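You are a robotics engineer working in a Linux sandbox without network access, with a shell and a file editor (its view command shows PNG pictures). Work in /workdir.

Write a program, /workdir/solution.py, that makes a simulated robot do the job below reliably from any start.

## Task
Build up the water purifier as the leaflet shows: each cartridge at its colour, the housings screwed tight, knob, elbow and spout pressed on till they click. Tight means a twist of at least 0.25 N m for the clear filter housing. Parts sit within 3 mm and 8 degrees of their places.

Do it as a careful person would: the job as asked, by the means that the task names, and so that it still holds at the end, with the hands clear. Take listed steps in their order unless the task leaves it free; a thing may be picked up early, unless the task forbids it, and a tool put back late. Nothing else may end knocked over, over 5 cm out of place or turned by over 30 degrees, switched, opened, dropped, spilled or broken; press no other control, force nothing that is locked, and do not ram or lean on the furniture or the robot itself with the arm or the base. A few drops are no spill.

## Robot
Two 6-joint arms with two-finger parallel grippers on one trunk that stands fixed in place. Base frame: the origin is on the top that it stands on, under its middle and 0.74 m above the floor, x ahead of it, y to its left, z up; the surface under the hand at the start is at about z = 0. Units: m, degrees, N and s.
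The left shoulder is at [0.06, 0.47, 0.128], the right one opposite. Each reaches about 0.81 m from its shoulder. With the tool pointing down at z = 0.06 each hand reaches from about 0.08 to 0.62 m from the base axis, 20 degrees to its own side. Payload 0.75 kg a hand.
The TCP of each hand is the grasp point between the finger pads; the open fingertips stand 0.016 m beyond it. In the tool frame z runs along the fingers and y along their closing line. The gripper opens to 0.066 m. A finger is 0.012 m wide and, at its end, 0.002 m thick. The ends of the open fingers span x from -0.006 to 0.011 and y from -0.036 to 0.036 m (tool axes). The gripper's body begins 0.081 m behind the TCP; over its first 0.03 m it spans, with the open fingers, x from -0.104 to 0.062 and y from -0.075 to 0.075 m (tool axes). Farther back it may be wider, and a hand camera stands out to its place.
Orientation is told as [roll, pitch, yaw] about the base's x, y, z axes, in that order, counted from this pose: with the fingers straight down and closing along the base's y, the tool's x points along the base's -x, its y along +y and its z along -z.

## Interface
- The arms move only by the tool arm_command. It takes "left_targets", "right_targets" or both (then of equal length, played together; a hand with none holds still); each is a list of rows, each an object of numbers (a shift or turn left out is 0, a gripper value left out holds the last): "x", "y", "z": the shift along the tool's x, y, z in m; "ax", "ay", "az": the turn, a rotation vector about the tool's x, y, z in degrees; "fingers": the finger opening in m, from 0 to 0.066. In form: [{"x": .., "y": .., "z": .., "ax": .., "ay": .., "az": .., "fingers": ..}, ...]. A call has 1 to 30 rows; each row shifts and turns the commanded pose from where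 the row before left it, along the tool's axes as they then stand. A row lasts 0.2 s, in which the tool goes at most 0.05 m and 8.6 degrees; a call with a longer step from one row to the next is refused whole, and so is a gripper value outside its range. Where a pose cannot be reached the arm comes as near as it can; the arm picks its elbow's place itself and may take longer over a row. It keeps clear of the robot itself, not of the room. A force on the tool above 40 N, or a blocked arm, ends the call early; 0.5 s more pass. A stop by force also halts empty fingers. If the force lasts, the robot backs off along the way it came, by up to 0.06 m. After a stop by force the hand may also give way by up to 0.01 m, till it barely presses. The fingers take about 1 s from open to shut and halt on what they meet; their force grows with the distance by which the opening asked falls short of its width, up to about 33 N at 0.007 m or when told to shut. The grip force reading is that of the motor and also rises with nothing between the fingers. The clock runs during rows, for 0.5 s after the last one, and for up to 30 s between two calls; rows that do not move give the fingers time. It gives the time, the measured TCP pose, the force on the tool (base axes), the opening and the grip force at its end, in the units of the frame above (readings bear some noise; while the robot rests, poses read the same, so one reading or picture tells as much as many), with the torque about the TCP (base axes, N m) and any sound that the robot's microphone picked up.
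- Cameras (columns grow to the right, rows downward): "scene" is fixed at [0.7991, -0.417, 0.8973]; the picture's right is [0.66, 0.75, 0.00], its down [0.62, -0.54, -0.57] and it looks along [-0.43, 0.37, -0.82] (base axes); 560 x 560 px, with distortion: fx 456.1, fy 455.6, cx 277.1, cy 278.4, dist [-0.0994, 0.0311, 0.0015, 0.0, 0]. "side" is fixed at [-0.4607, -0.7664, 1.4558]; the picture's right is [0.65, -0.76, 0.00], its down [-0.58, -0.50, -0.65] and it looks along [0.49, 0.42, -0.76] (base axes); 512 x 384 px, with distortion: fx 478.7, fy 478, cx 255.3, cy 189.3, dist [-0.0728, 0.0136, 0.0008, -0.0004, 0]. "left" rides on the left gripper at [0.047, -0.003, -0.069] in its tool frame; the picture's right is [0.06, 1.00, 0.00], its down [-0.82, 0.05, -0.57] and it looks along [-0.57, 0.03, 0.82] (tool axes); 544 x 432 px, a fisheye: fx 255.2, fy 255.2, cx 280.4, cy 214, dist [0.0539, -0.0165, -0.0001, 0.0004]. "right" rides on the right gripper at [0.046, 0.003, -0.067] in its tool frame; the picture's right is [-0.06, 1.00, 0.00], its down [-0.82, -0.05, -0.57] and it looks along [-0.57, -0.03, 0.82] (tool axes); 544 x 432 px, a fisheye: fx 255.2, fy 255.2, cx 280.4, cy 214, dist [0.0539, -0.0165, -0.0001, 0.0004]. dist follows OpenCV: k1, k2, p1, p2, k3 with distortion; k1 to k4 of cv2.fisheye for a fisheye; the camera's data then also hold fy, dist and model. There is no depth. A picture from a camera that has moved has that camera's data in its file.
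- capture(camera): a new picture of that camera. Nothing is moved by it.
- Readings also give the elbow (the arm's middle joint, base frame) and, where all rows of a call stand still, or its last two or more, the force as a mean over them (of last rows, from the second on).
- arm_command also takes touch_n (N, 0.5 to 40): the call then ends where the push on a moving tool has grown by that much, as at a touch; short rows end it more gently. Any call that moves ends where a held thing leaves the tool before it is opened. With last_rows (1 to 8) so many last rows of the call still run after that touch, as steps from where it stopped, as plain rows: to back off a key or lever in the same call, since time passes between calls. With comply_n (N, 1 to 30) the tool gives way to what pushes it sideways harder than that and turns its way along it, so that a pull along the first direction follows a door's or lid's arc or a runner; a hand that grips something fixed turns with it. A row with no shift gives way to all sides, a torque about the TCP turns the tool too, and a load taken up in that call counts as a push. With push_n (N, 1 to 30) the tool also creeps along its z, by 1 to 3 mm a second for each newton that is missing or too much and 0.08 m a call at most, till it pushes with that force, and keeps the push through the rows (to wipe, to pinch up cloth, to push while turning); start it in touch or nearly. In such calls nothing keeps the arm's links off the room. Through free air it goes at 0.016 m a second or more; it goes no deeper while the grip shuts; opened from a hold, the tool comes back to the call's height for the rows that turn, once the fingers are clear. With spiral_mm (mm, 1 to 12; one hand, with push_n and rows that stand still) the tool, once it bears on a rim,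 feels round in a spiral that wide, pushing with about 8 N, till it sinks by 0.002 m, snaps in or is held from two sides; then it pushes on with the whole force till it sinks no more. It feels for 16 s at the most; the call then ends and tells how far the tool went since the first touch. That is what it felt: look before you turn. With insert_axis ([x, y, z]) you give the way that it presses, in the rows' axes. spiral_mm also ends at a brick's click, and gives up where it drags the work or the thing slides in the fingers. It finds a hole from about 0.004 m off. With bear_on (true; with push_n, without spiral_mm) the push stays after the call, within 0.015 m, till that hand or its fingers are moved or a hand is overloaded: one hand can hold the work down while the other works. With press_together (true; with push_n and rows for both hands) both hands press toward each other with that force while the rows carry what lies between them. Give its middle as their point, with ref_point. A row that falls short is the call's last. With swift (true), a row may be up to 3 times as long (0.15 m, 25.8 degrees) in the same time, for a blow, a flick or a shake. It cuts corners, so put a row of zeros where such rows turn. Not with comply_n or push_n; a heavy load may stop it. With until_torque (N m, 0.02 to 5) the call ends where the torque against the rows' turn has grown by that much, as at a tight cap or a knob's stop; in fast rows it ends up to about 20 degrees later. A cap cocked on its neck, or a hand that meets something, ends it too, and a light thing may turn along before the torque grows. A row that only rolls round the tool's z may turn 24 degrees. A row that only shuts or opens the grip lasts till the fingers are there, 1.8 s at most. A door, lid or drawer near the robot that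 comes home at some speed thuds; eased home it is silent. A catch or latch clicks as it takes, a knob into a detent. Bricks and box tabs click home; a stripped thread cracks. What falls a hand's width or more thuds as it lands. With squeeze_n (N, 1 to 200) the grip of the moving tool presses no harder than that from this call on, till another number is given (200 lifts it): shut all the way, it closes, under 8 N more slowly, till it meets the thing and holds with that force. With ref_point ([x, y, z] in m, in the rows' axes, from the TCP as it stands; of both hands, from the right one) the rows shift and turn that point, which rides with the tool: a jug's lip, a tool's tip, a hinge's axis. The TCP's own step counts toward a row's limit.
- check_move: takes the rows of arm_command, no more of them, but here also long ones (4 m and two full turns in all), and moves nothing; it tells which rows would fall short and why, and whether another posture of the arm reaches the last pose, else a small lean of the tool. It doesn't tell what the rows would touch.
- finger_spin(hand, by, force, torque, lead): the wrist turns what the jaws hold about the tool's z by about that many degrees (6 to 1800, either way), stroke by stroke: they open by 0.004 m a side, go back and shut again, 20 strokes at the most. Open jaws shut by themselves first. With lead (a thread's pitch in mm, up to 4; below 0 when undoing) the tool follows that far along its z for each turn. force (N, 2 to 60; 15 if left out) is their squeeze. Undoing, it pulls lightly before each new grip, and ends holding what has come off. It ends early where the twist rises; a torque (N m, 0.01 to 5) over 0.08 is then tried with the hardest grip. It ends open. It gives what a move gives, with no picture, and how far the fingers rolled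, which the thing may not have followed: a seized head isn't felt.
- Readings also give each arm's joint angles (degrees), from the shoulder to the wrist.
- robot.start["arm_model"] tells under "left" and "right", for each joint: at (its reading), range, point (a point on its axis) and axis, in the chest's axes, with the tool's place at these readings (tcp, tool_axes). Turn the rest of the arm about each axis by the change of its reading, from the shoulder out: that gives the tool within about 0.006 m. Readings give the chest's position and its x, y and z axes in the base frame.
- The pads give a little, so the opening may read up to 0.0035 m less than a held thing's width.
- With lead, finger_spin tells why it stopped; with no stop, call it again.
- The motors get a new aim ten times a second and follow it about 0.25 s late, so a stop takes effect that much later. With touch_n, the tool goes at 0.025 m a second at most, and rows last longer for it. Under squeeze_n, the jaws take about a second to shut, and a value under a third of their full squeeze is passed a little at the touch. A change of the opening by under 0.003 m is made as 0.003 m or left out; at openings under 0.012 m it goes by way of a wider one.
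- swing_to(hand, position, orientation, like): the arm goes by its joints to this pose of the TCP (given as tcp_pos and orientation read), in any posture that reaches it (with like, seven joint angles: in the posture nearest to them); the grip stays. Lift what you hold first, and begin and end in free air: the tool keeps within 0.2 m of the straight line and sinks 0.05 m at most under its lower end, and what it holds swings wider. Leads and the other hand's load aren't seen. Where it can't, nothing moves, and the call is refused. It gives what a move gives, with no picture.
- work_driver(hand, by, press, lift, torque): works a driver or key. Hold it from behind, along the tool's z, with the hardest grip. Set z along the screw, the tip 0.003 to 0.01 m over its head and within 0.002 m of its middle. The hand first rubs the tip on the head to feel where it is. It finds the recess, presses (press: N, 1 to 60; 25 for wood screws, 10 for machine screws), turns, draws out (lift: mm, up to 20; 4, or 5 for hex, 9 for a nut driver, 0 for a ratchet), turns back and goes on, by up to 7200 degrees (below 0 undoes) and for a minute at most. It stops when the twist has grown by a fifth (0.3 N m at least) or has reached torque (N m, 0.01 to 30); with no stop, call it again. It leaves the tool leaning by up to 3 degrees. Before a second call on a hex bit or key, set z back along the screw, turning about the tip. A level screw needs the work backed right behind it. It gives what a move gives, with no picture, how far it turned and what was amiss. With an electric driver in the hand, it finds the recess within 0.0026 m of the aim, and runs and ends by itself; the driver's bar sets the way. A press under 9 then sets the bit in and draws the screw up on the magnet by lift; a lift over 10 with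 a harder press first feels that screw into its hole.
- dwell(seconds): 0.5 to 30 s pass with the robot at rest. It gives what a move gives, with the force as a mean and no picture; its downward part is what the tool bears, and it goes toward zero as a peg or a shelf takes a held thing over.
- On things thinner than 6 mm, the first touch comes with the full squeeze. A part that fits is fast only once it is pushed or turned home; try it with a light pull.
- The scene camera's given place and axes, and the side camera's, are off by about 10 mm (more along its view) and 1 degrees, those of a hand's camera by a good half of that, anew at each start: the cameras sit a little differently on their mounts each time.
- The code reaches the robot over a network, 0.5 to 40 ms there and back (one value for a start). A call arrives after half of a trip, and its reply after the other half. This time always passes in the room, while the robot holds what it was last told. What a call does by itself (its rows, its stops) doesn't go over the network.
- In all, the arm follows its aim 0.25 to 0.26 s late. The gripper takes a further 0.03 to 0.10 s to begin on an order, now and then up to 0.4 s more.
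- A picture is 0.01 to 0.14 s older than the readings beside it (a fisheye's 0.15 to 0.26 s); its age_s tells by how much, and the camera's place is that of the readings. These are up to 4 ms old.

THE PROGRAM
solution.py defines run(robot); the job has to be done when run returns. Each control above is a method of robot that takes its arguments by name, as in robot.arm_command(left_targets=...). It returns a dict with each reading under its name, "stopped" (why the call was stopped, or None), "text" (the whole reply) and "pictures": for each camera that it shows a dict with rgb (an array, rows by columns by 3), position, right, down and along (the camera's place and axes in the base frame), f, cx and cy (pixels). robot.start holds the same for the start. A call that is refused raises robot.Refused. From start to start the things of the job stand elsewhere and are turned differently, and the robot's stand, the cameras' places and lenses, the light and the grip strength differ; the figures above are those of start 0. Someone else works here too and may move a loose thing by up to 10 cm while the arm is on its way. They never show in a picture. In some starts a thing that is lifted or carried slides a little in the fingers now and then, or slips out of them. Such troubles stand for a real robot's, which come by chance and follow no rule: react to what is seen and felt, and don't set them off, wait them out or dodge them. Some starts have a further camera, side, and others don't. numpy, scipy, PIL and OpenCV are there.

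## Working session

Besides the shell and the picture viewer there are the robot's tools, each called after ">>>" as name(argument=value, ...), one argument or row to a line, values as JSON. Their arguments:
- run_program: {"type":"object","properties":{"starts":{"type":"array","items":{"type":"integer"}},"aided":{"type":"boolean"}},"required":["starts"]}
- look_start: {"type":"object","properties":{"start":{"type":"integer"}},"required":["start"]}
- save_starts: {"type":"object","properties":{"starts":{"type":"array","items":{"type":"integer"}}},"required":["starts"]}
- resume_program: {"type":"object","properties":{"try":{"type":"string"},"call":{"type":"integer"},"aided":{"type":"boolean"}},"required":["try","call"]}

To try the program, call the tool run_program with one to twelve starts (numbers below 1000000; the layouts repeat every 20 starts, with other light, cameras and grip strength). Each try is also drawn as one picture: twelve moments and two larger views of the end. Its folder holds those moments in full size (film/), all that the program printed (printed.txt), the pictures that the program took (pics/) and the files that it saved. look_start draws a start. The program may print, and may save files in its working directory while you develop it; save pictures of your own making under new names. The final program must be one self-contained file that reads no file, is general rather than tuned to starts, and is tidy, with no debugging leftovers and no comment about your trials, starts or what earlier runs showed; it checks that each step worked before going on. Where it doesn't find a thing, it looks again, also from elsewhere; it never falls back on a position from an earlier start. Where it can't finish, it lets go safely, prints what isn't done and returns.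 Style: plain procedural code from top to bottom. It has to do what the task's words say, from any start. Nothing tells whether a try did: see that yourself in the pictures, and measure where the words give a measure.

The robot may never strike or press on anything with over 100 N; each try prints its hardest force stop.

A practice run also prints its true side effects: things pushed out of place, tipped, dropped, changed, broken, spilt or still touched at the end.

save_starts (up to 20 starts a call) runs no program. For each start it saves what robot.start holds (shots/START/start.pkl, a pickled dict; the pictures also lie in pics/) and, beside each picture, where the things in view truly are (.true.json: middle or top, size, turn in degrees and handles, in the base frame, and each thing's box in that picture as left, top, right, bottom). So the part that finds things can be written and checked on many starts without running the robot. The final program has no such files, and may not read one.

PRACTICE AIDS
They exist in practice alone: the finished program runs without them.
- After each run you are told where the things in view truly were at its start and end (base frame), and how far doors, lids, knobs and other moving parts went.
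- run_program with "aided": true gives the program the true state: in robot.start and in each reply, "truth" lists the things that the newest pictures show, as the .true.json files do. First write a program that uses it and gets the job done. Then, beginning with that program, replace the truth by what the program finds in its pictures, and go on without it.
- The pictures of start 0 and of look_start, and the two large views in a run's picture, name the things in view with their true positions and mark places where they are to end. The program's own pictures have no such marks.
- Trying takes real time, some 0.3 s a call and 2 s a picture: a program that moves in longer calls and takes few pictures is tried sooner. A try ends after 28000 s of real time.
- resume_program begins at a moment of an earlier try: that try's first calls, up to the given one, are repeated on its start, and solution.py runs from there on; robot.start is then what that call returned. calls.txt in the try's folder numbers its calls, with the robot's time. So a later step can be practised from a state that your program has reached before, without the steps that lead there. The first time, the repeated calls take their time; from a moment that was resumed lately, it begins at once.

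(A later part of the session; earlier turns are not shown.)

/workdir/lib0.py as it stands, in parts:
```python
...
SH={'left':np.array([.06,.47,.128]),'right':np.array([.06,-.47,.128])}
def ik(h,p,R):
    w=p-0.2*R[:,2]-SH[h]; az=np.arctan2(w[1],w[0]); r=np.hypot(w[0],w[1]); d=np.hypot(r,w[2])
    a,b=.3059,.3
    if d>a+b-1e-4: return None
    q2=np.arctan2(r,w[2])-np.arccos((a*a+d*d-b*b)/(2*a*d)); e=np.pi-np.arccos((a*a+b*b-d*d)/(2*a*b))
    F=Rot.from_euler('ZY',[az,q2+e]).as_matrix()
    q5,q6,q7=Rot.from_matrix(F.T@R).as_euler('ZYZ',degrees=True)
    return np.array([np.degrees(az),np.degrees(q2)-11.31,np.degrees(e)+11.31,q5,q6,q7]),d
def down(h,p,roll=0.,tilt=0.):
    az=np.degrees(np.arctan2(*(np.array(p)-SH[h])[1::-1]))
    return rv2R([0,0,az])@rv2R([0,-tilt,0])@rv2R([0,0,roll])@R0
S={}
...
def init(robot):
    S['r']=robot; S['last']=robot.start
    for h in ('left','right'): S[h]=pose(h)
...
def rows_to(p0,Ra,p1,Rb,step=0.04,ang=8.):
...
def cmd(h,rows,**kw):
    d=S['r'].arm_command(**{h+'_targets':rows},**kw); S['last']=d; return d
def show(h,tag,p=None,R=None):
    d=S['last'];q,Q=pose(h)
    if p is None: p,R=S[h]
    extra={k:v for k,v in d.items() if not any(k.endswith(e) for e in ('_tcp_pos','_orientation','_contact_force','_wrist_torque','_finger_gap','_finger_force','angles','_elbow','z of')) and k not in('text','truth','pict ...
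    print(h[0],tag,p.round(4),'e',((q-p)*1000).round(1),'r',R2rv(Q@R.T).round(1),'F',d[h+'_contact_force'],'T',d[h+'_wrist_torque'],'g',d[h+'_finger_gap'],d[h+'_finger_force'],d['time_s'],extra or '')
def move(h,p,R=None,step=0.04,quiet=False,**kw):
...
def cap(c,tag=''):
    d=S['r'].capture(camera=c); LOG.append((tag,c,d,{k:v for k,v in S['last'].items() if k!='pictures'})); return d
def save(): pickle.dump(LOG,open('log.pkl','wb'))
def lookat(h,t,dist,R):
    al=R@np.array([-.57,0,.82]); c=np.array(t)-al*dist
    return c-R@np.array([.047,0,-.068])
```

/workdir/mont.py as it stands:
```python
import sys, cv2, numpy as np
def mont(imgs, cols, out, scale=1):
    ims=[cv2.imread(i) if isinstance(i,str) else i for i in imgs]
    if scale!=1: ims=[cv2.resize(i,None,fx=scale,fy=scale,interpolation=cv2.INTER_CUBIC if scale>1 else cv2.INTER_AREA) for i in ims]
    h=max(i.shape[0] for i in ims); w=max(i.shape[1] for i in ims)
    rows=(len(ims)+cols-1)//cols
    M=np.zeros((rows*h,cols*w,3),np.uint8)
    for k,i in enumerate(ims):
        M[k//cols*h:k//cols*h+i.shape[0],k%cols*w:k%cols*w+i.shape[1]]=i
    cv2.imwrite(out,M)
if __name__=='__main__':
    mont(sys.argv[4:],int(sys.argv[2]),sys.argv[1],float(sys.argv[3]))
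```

View /workdir/v/a.png

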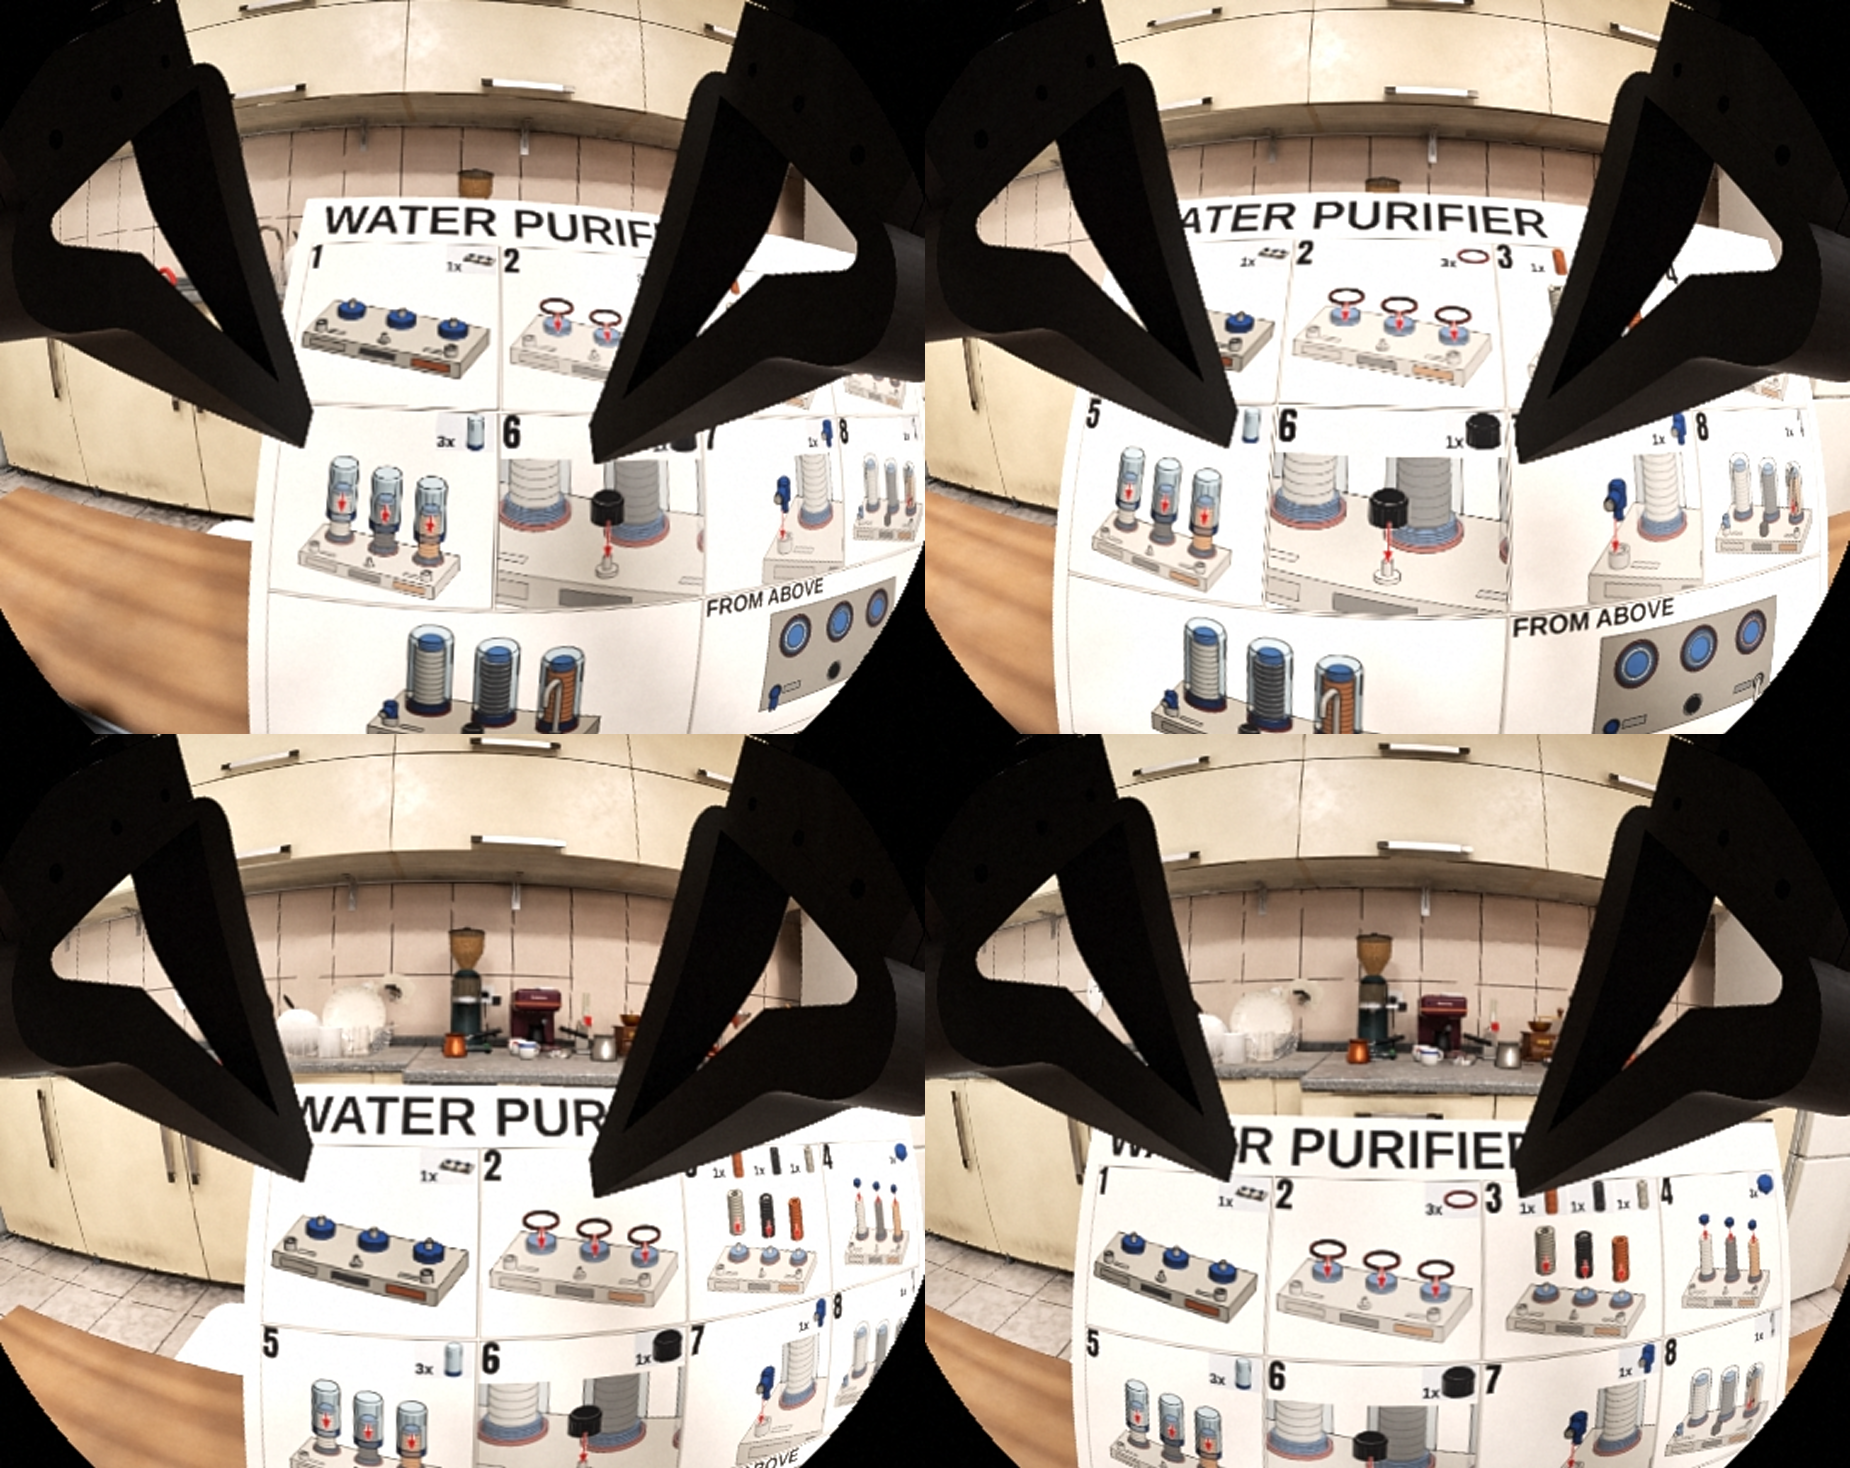

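```bash
cd /workdir; cat lib0.py > solution.py; cat >> solution.py <<'E'
def T(robot,name):
    return [t for t in robot.start['truth'] if name in t['name']]
def view(h,t,dist,roll,tilt,tag):
    R=down(h,t,roll,tilt); p=lookat(h,t,dist,R)
    if ik(h,p,R) is None: print('skip',tag); return
    cur=S[h][0]
    move(h,[cur[0],cur[1],max(cur[2],0.16)],quiet=True) if cur[2]<0.16 else None
    move(h,[p[0],p[1],max(p[2],0.16)],R,quiet=True)
    move(h,p,R); cap(h,tag)
def run(robot):
    init(robot)
    print(type(robot.start['truth']))
    b=np.array(T(robot,'base')[0]['centre'])
    move('right',[0.25,-0.33,0.25],[0,0,30])
    h='left'
    for dist,roll,tilt in((0.25,0,-20),(0.2,50,0),(0.17,50,20)): view(h,b,dist,roll,tilt,'base')
    view(h,b+[-0.04,0.1,0.02],0.12,50,10,'port')
    view(h,b+[-0.04,0.0,0.02],0.12,50,10,'stem')
    view(h,b+[0.02,0.09,0.02],0.12,50,20,'boss')
    view(h,T(robot,'ring')[1]['centre'],0.125,20,0,'ring')
    view(h,T(robot,'ring')[1]['centre'],0.14,20,25,'ring')
    view(h,T(robot,'stopper')[0]['centre'],0.13,0,15,'stopper')
    view(h,np.array(T(robot,'white')[0]['centre'])+[0,0,.03],0.14,0,15,'cart')
    move(h,[0.25,0.35,0.25],[0,0,-30])
    h='right'
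    view(h,T(robot,'knob')[0]['centre'],0.125,-60,10,'knob')
    view(h,T(robot,'elbow')[0]['centre'],0.22,-40,-10,'elbow')
    view(h,np.array(T(robot,'spout')[0]['centre'])+[0,0,0.03],0.18,0,10,'spout')
    view(h,np.array(T(robot,'housing')[2]['centre'])+[0,0,0.02],0.19,-20,10,'housing')
    move(h,[0.25,-0.35,0.25],[0,0,30])
    save()
E
```

```text
(no output)
```

>>> run_program(
  starts=[10],
  aided=true,
)

```text
start 10: the program ran to its end; ended at 50 s after 55 calls; force stops 0; side effects: none; picture: runs/004_start10/film.png
truly, at the start (base frame, m): purifier base middle [0.353, 0.085, 0.029], turned -86.0 degrees; red sealing ring middle [0.26, 0.473, 0.013], turned -90.0 degrees; white filter cartridge middle [0.463, 0.402, 0.047], turned -89.0 degrees; blue cartridge stopper middle [0.344, 0.459, 0.013], turned -130.0 degrees; red sealing ring middle [0.26, 0.385, 0.013], turned -90.0 degrees; black filter cartridge middle [0.426, 0.271, 0.047], turned -139.0 degrees; blue cartridge stopper middle [0.411, 0.347, 0.013], turned 10.0 degrees; red sealing ring middle [0.26, 0.297, 0.013], turned -90.0 degrees; orange filter cartridge middle [0.471, 0.473, 0.047], turned 117.0 degrees; blue cartridge stopper middle [0.47, 0.046, 0.009], turned -23.0 degrees; clear filter housing middle [0.43, -0.137, 0.061], turned -90.0 degrees; clear filter housing middle [0.43, -0.225, 0.061], turned -90.0 degrees; clear filter housing middle [0.43, -0.313, 0.061], turned -90.0 degrees; blue inlet elbow middle [0.354, -0.222, 0.012], turned 49.0 degrees; black flow knob middle [0.278, -0.26, 0.014], turned 39.0 degrees; swan neck spout middle [0.309, -0.155, 0.076], turned -90.0 degrees
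truly, at the end (base frame, m): purifier base middle [0.353, 0.085, 0.029], turned -86.0 degrees; red sealing ring middle [0.26, 0.473, 0.013], turned -90.0 degrees; white filter cartridge middle [0.463, 0.402, 0.047], turned -89.0 degrees; blue cartridge stopper middle [0.344, 0.459, 0.013], turned -130.0 degrees; red sealing ring middle [0.26, 0.385, 0.013], turned -90.0 degrees; black filter cartridge middle [0.426, 0.271, 0.047], turned -139.0 degrees; blue cartridge stopper middle [0.411, 0.347, 0.013], turned 10.0 degrees; red sealing ring middle [0.26, 0.297, 0.013], turned -90.0 degrees; orange filter cartridge middle [0.471, 0.473, 0.047], turned 117.0 degrees; blue cartridge stopper middle [0.47, 0.046, 0.009], turned -23.0 degrees; clear filter housing middle [0.43, -0.137, 0.061], turned -90.0 degrees; clear filter housing middle [0.43, -0.225, 0.061], turned -90.0 degrees; clear filter housing middle [0.43, -0.313, 0.061], turned -90.0 degrees; blue inlet elbow middle [0.354, -0.222, 0.012], turned 49.0 degrees; black flow knob middle [0.278, -0.26, 0.014], turned 39.0 degrees; swan neck spout middle [0.309, -0.155, 0.076], turned -90.0 degrees
<class 'list'>
r mv [ 0.25 -0.33  0.25] e [ 2.5  0.4 -0.4] r [ 0.5 -0.1 -0.1] F [6.5, 5.3, 5.6] T [0.01, -0.04, -0.03] g 0.0659 0.1 2.1 
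l mv [0.327  0.1191 0.1904] e [ 0.9  0.5 -0.1] r [-0.1  0.1  0.5] F [-11.5, 16.0, -6.9] T [-0.29, -0.12, 0.05] g 0.0659 0.2 5.0 {'left_mean force': [-11.46, 15.5, -6.7], 'right_mean force': [5.72, 4.67, 4.93]}
l mv [0.2861 0.0882 0.125 ] e [-0.4  0.2  2.6] r [ 0.1 -0.  -0.3] F [4.0, -5.3, 3.9] T [0.13, 0.21, 0.02] g 0.0659 0.0 7.7 
l mv [0.2895 0.1053 0.0851] e [ 1.  -3.5  4.7] r [-0.3  0.  -0.1] F [0.5, -1.9, 4.4] T [0.1, 0.2, 0.01] g 0.0659 0.0 10.4 
l mv [0.2882 0.1882 0.0765] e [ 0.2 -1.   5.3] r [-0.5 -0.5 -0.1] F [0.9, -1.8, 4.3] T [0.2, 0.13, -0.02] g 0.0659 0.1 13.6 
l mv [0.289  0.0917 0.0765] e [ 3.5 -0.8  7. ] r [-0.4 -0.1  0.3] F [0.6, -2.5, 4.3] T [0.23, 0.05, -0.03] g 0.0659 0.1 16.9 
l mv [0.3448 0.1791 0.0729] e [ 1.4 -3.   4.9] r [-0.5 -0.2 -0.1] F [2.1, -1.3, 5.1] T [0.11, 0.18, 0.04] g 0.0659 0.1 20.3 
l mv [0.2358 0.3863 0.0475] e [ 1.4 -1.2  2.6] r [-0.5 -0.4  0.3] F [0.7, 0.4, 4.4] T [0.13, 0.09, -0.07] g 0.0659 0.1 24.4 
l mv [0.2117 0.3933 0.0424] e [ 0.5 -1.8  0.9] r [-0.8 -0.3  0.4] F [0.0, 1.6, 6.3] T [0.09, 0.28, 0.08] g 0.0659 0.0 28.1 
l mv [0.3079 0.4604 0.0433] e [ 1.4 -1.7  4. ] r [-0.6 -0.3  0.3] F [2.1, -0.5, 4.7] T [0.09, 0.18, -0.06] g 0.0659 0.1 31.5 
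l mv [0.4198 0.4093 0.1137] e [0.2 0.6 3.2] r [-0.6 -0.   0.3] F [0.6, -0.4, 4.8] T [0.14, 0.24, 0.0] g 0.0659 0.1 34.9 
l mv [0.25 0.35 0.25] e [ 1.7  0.9 -4.2] r [-0.1  0.6  0.2] F [0.1, 0.4, -6.3] T [-0.01, -0.22, 0.01] g 0.0659 0.0 36.6 
r mv [ 0.2505 -0.2573  0.0459] e [-0.   3.2  6.1] r [ 0.8 -0.4  0.1] F [1.5, 0.5, 4.3] T [-0.11, 0.18, -0.03] g 0.0659 0.0 39.5 
r mv [ 0.2912 -0.209   0.1331] e [-0.2  0.7  7. ] r [ 0.8 -0.5 -0.1] F [1.7, 1.7, 5.3] T [-0.24, 0.09, -0.01] g 0.0659 0.1 42.7 
r mv [ 0.2665 -0.2088  0.1747] e [ 1.4  0.3 -0. ] r [ 0.1  0.1 -0.2] F [6.5, 7.8, 3.3] T [-0.3, 0.14, -0.01] g 0.0659 0.1 46.1 {'left_mean force': [1.61, -1.1, -3.09], 'right_mean force': [6.65, 8.61, 3.47]}
r mv [ 0.3556 -0.3218  0.1575] e [-2.7  0.6  3.1] r [ 0.6 -0.1  0.5] F [-1.6, -0.2, 3.0] T [-0.1, 0.3, 0.01] g 0.0659 0.0 48.7 
r mv [ 0.25 -0.35  0.25] e [-0.3  0.6 -4.4] r [ 0.5  0.5 -0.2] F [0.2, 0.0, -6.2] T [0.22, -0.16, -0.03] g 0.0659 0.1 50.1
```

```bash
cd /workdir; cd runs/004_start10/pics; python3 - <<'E'
import sys,glob,cv2
sys.path.insert(0,'/workdir')
from mont import mont
f=sorted(glob.glob('*left.png'))[1:]+sorted(glob.glob('*right.png'))[1:]
print(f)
mont(f[:6],3,'/workdir/v/a.png',1.2)
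mont([cv2.imread(x)[60:330,120:440] for x in f[6:]],4,'/workdir/v/b.png',1.55)
E
```

```text
['004_left.png', '008_left.png', '012_left.png', '017_left.png', '021_left.png', '026_left.png', '031_left.png', '035_left.png', '040_left.png', '045_left.png', '049_right.png', '054_right.png', '059_right.png', '062_right.png']
```

View /workdir/v/a.png

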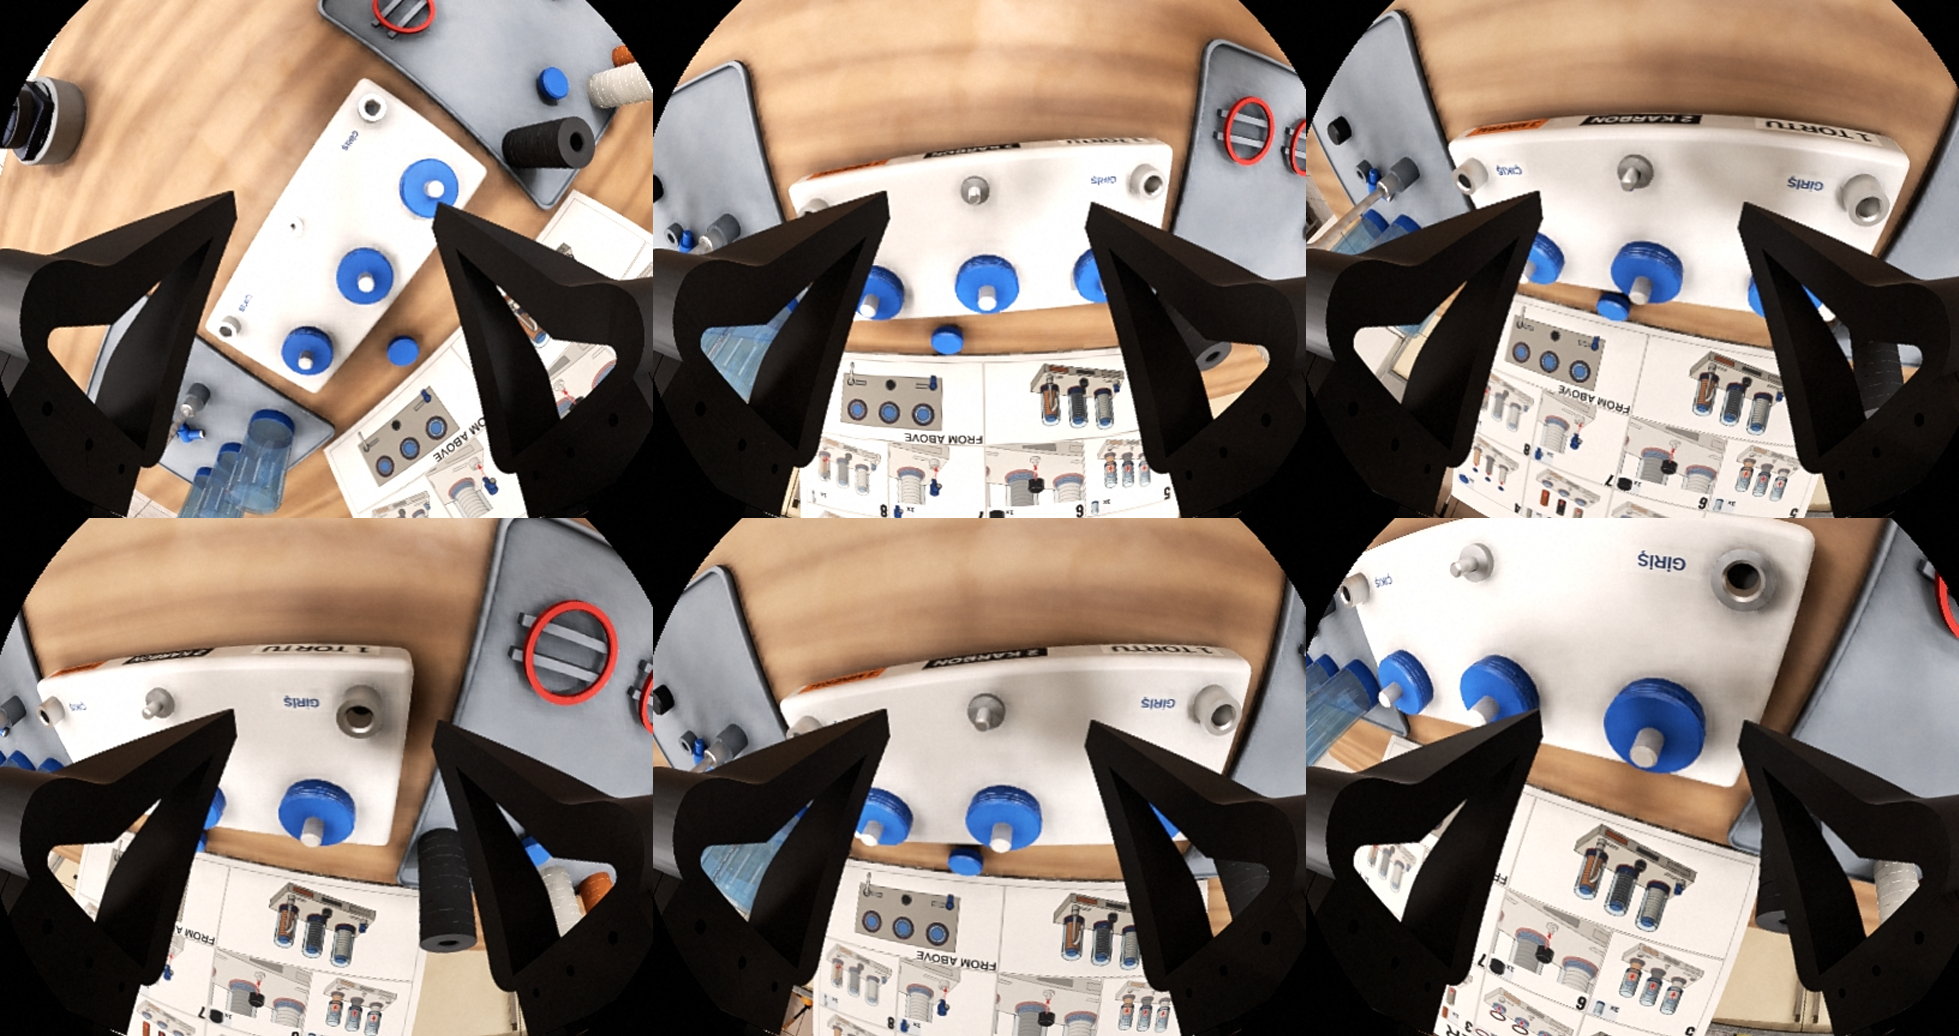

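View /workdir/v/b.png

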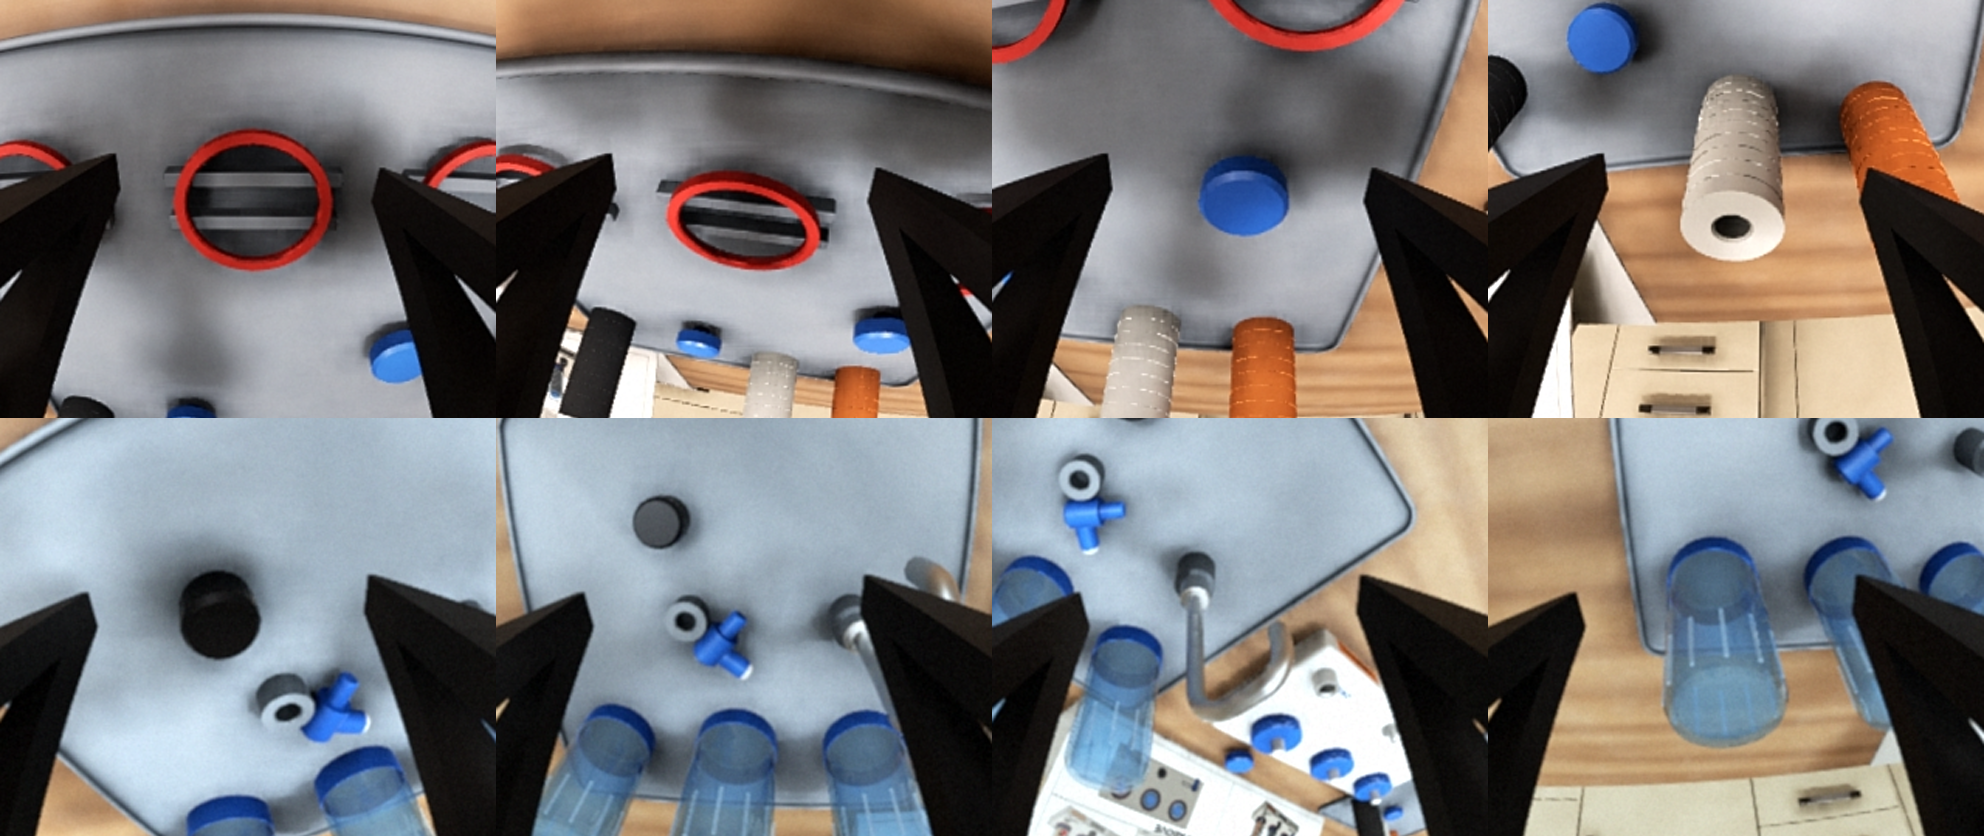

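```bash
cd /workdir; cat > dv.py <<'E'
import numpy as np, cv2, pickle, sys
from scipy.spatial.transform import Rotation as Rot
from scipy.optimize import least_squares
from scipy.ndimage import map_coordinates
from mont import mont
np.set_printoptions(suppress=True,linewidth=170,precision=4)
R0=np.diag([-1.,1.,-1.])
def rv2R(v): return Rot.from_rotvec(v,degrees=True).as_matrix()
def R2rv(R): return Rot.from_matrix(R).as_rotvec(degrees=True)
def rpy2R(o): return Rot.from_euler('xyz',o,degrees=True).as_matrix()@R0
def campose(p):
    R=np.stack([p['right'],p['down'],p['along']],1); u,_,v=np.linalg.svd(R); return np.array(p['position']),u@v
def proj(p,c,R,X):
    Y=(np.asarray(X)-c)@R
    r=np.hypot(Y[...,0],Y[...,1])+1e-12; t=np.arctan2(r,Y[...,2]); k=p['dist']; t2=t*t
    s=t*(1+t2*(k[0]+t2*(k[1]+t2*(k[2]+t2*k[3]))))/r
    return np.stack([p['f']*s*Y[...,0]+p['cx'],p['fy']*s*Y[...,1]+p['cy']],-1)
def rays(p,uv):
    uv=np.asarray(uv,float); x=(uv[...,0]-p['cx'])/p['f']; y=(uv[...,1]-p['cy'])/p['fy']; d=np.hypot(x,y)+1e-12; t=d.copy(); k=p['dist']
    for i in range(6):
        t2=t*t; t=d/(1+t2*(k[0]+t2*(k[1]+t2*(k[2]+t2*k[3]))))
    return np.stack([np.sin(t)*x/d,np.sin(t)*y/d,np.cos(t)],-1)
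def dots(img,uv,s,col=(0,255,0)):
    for u,v in np.asarray(uv).reshape(-1,2):
        if abs(u)<3000 and abs(v)<3000: cv2.circle(img,(int(round((u+.5)*s-.5)),int(round((v+.5)*s-.5))),1,col,-1)
def big(rgb,s): return cv2.resize(rgb[...,::-1].copy(),None,fx=s,fy=s,interpolation=cv2.INTER_CUBIC)
E
python3 - <<'E'
from dv import *
L=pickle.load(open('runs/004_start10/log.pkl','rb'))
ims=[]
for tag,c,d,last in L[:6]:
    p=d['pictures'][c]; cc,R=campose(p)
    b=[t for t in d['truth'] if 'base' in t['name']][0]
    B=rv2R([0,0,b['yaw']]); o=np.array([*b['centre'][:2],0])
    t=np.linspace(-1,1,40); X=np.concatenate([np.c_[t*.135,0*t+s*.066,0*t+.03] for s in(-1,1)]+[np.c_[0*t+s*.135,t*.066,0*t+.03] for s in(-1,1)])
    im=big(p['rgb'],2); dots(im,proj(p,cc,R,X@B.T+o),2)
    Rt=rpy2R(last[c+'_orientation']); print(Rt.T@(cc-last[c+'_tcp_pos']), (Rt.T@R).ravel(),b['box'])
    ims.append(im)
mont([ims[0],ims[1],ims[3],ims[5]],2,'v/a.png',0.9)
E
```

```text
Traceback (most recent call last):
  File "<stdin>", line 10, in <module>
KeyError: 'box'
```

View /workdir/v/a.png

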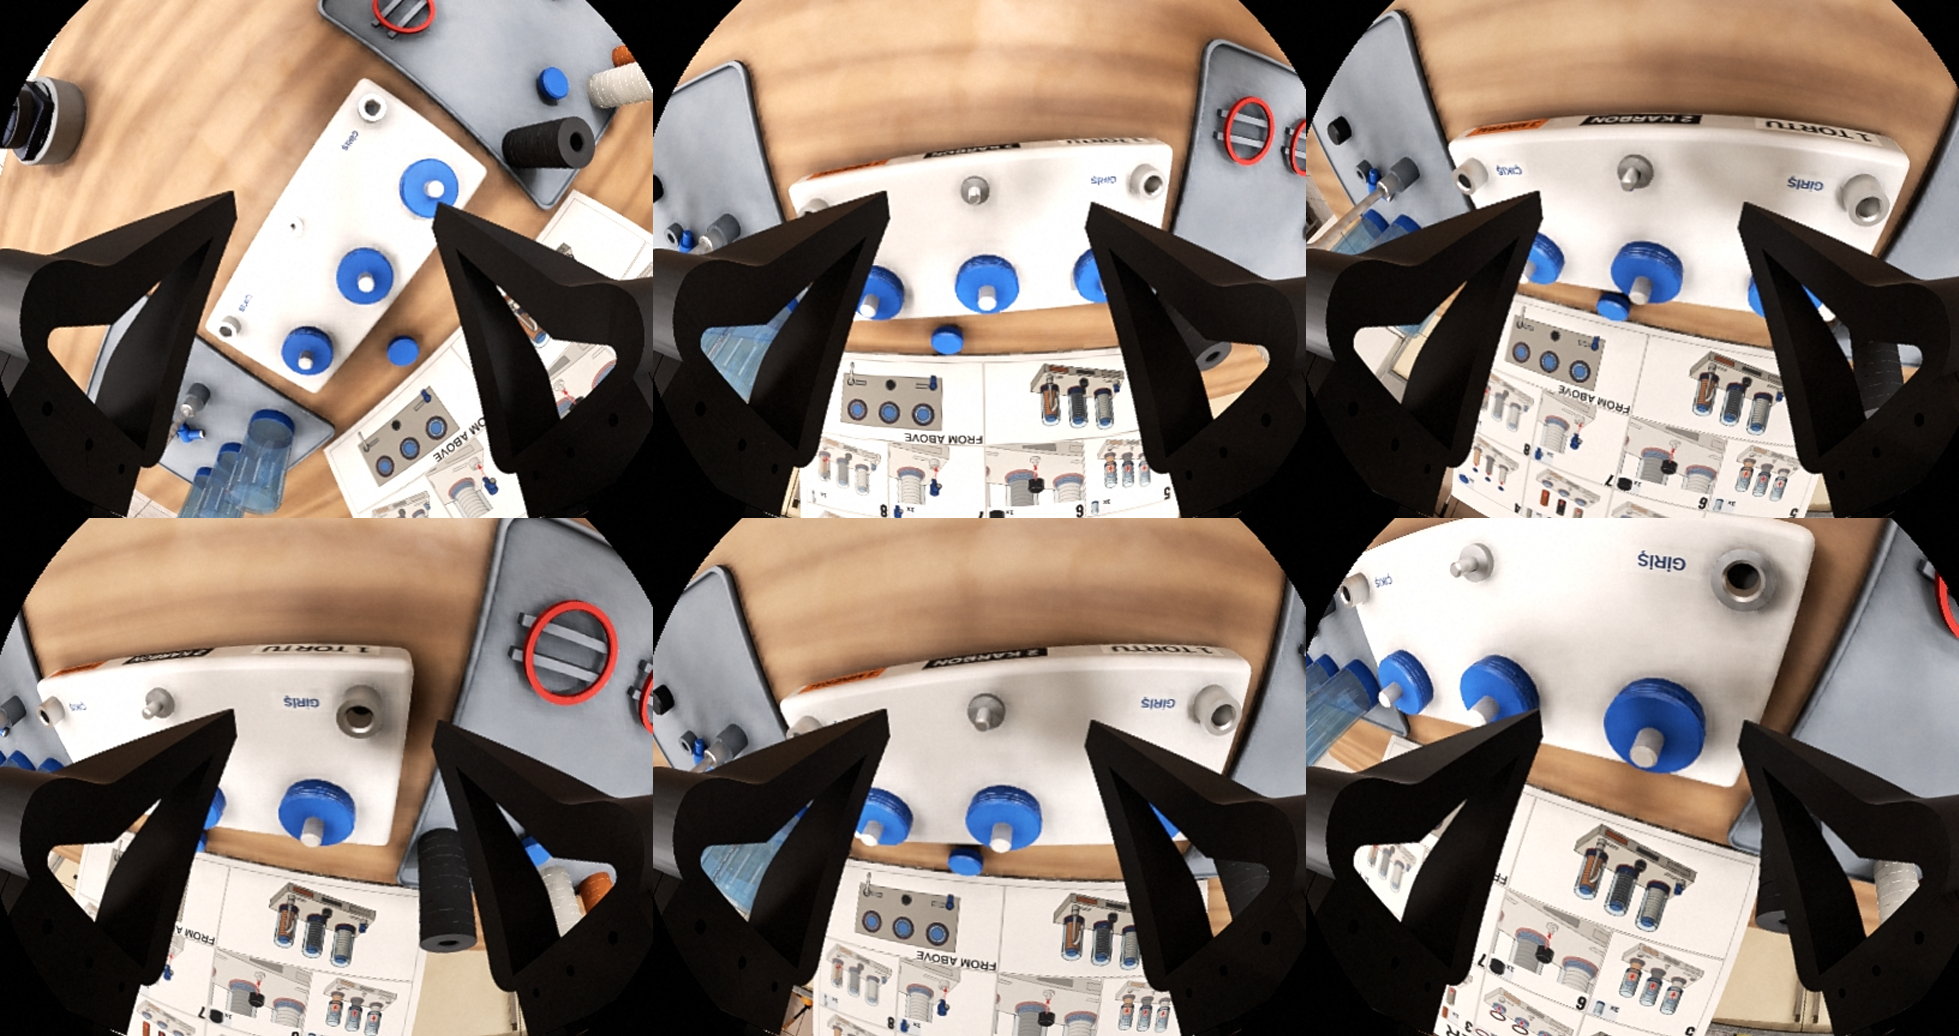

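```bash
cd /workdir; python3 - <<'E'
from dv import *
L=pickle.load(open('runs/004_start10/log.pkl','rb'))
ims=[]
print(L[0][2]['truth'][0], len(L[0][2]['truth']), len(L[0][3]['truth']),len(L[7][2]['truth']),len(L[7][3]['truth']))
for tag,c,d,last in L[:6]:
    p=d['pictures'][c]; cc,R=campose(p)
    b=[t for t in d['truth'] if 'base' in t['name']][0]
    B=rv2R([0,0,b['yaw']]); o=np.array([*b['centre'][:2],0])
    t=np.linspace(-1,1,40); X=np.concatenate([np.c_[t*.135,0*t+s*.066,0*t+.03] for s in(-1,1)]+[np.c_[0*t+s*.135,t*.066,0*t+.03] for s in(-1,1)])
    im=big(p['rgb'],2); dots(im,proj(p,cc,R,X@B.T+o),2)
    Rt=rpy2R(last[c+'_orientation']); print(Rt.T@(cc-last[c+'_tcp_pos']), (Rt.T@R).ravel())
    ims.append(im)
mont([ims[0],ims[1],ims[3],ims[5]],2,'v/a.png',0.7)
E
```

```text
{'name': 'purifier base', 'centre': [0.353, 0.085, 0.029], 'size': [0.27, 0.132, 0.058], 'yaw': -86.0, 'tilt': 0, 'foot_top_z': [0.0, 0.058]} 16 16 16 16
[ 0.0469 -0.0026 -0.0686] [ 0.0597 -0.8169 -0.5737  0.9982  0.048   0.0356 -0.0015 -0.5748  0.8183]
[ 0.0469 -0.0029 -0.0682] [ 0.0595 -0.8164 -0.5744  0.9982  0.0484  0.0345 -0.0003 -0.5754  0.8178]
[ 0.0469 -0.0028 -0.0685] [ 0.0585 -0.8162 -0.5748  0.9983  0.0483  0.033   0.0008 -0.5758  0.8176]
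[ 0.0468 -0.0028 -0.0686] [ 0.0589 -0.8166 -0.5742  0.9983  0.0486  0.0332  0.0008 -0.5752  0.818 ]
[ 0.0469 -0.0027 -0.0687] [ 0.0582 -0.8166 -0.5743  0.9983  0.0478  0.0331  0.0005 -0.5753  0.818 ]
[ 0.0468 -0.0028 -0.0684] [ 0.0586 -0.8164 -0.5745  0.9983  0.0481  0.0335  0.0003 -0.5754  0.8178]
```

View /workdir/v/a.png

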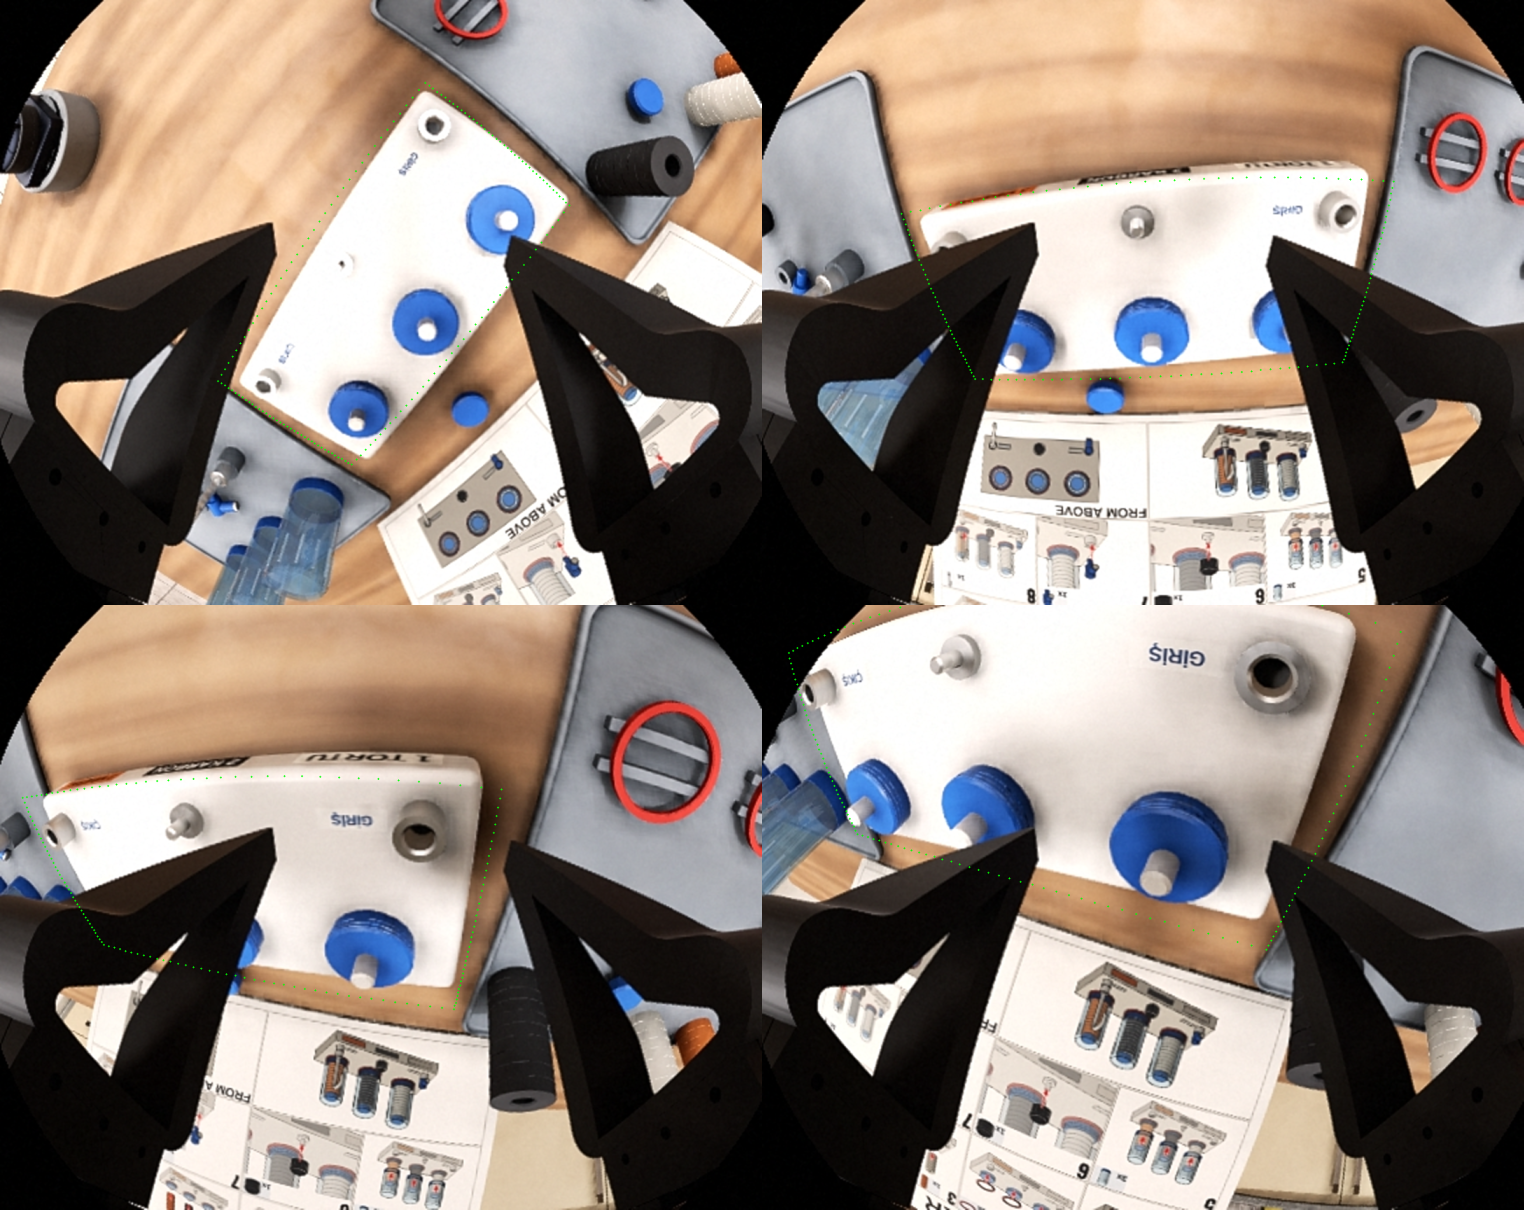

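```bash
cd /workdir; cat lib0.py > solution.py; cat >> solution.py <<'E'
def T(robot,name):
    return [t for t in robot.start['truth'] if name in t['name']]
def go(h,p,R):
    # via roll-aware interpolation
    s0=ik(h,*S[h])[0]; s1=ik(h,p,R)[0]
    Ra=S[h][1]; pa=S[h][0]
    def par(p,R):
        az=np.degrees(np.arctan2(*(np.array(p)-SH[h])[1::-1])); M=rv2R([0,0,-az])@R@R0
        a,t,r=Rot.from_matrix(M).as_euler('XYZ',degrees=True); return np.array([a,t,r])
    A,B=par(pa,Ra),par(p,R); n=int(max(np.abs(A-B).max()/40,0))+1
    rows=[]
    for i in range(1,n+1):
        pp=pa+(p-pa)*i/n; az=np.degrees(np.arctan2(*(pp-SH[h])[1::-1]))
        RR=rv2R([0,0,az])@Rot.from_euler('XYZ',A+(B-A)*i/n,degrees=True).as_matrix()@R0
        rows+=rows_to(*S[h],pp,RR); S[h]=(pp,RR)
    for i in range(0,len(rows),30): cmd(h,rows[i:i+30])
    cmd(h,[{}]); show(h,'go')
def run(robot):
    init(robot); rng=np.random.default_rng(1)
    b=np.array(T(robot,'base')[0]['centre'])
    for h,o in (('left','right'),('right','left')):
        sg=1 if o=='left' else -1
        go(o,np.array([0.25,sg*0.40,0.25]),down(o,[0.25,sg*0.40,0.25]))
        P=[]
        while len(P)<22:
            t=b+rng.uniform(-.03,.03,3)*[1,1,0]
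            roll=rng.uniform(-150,150); R=down(h,t,roll,rng.uniform(-20,30))@rv2R([rng.uniform(-8,8),0,0]); p=lookat(h,t,rng.uniform(.2,.33),R)
            s=ik(h,p,R)
            if s is None or s[1]>0.585 or s[0][4]>120 or p[2]<0.16 or p[0]>0.45 or p[0]<0.17: continue
            P.append((roll,p,R))
        P.sort(key=lambda a:a[0])
        for roll,p,R in P[::2]+P[1::2][::-1]:
            go(h,p,R); cap(h,'cal')
    save()
E
```

```text
(no output)
```

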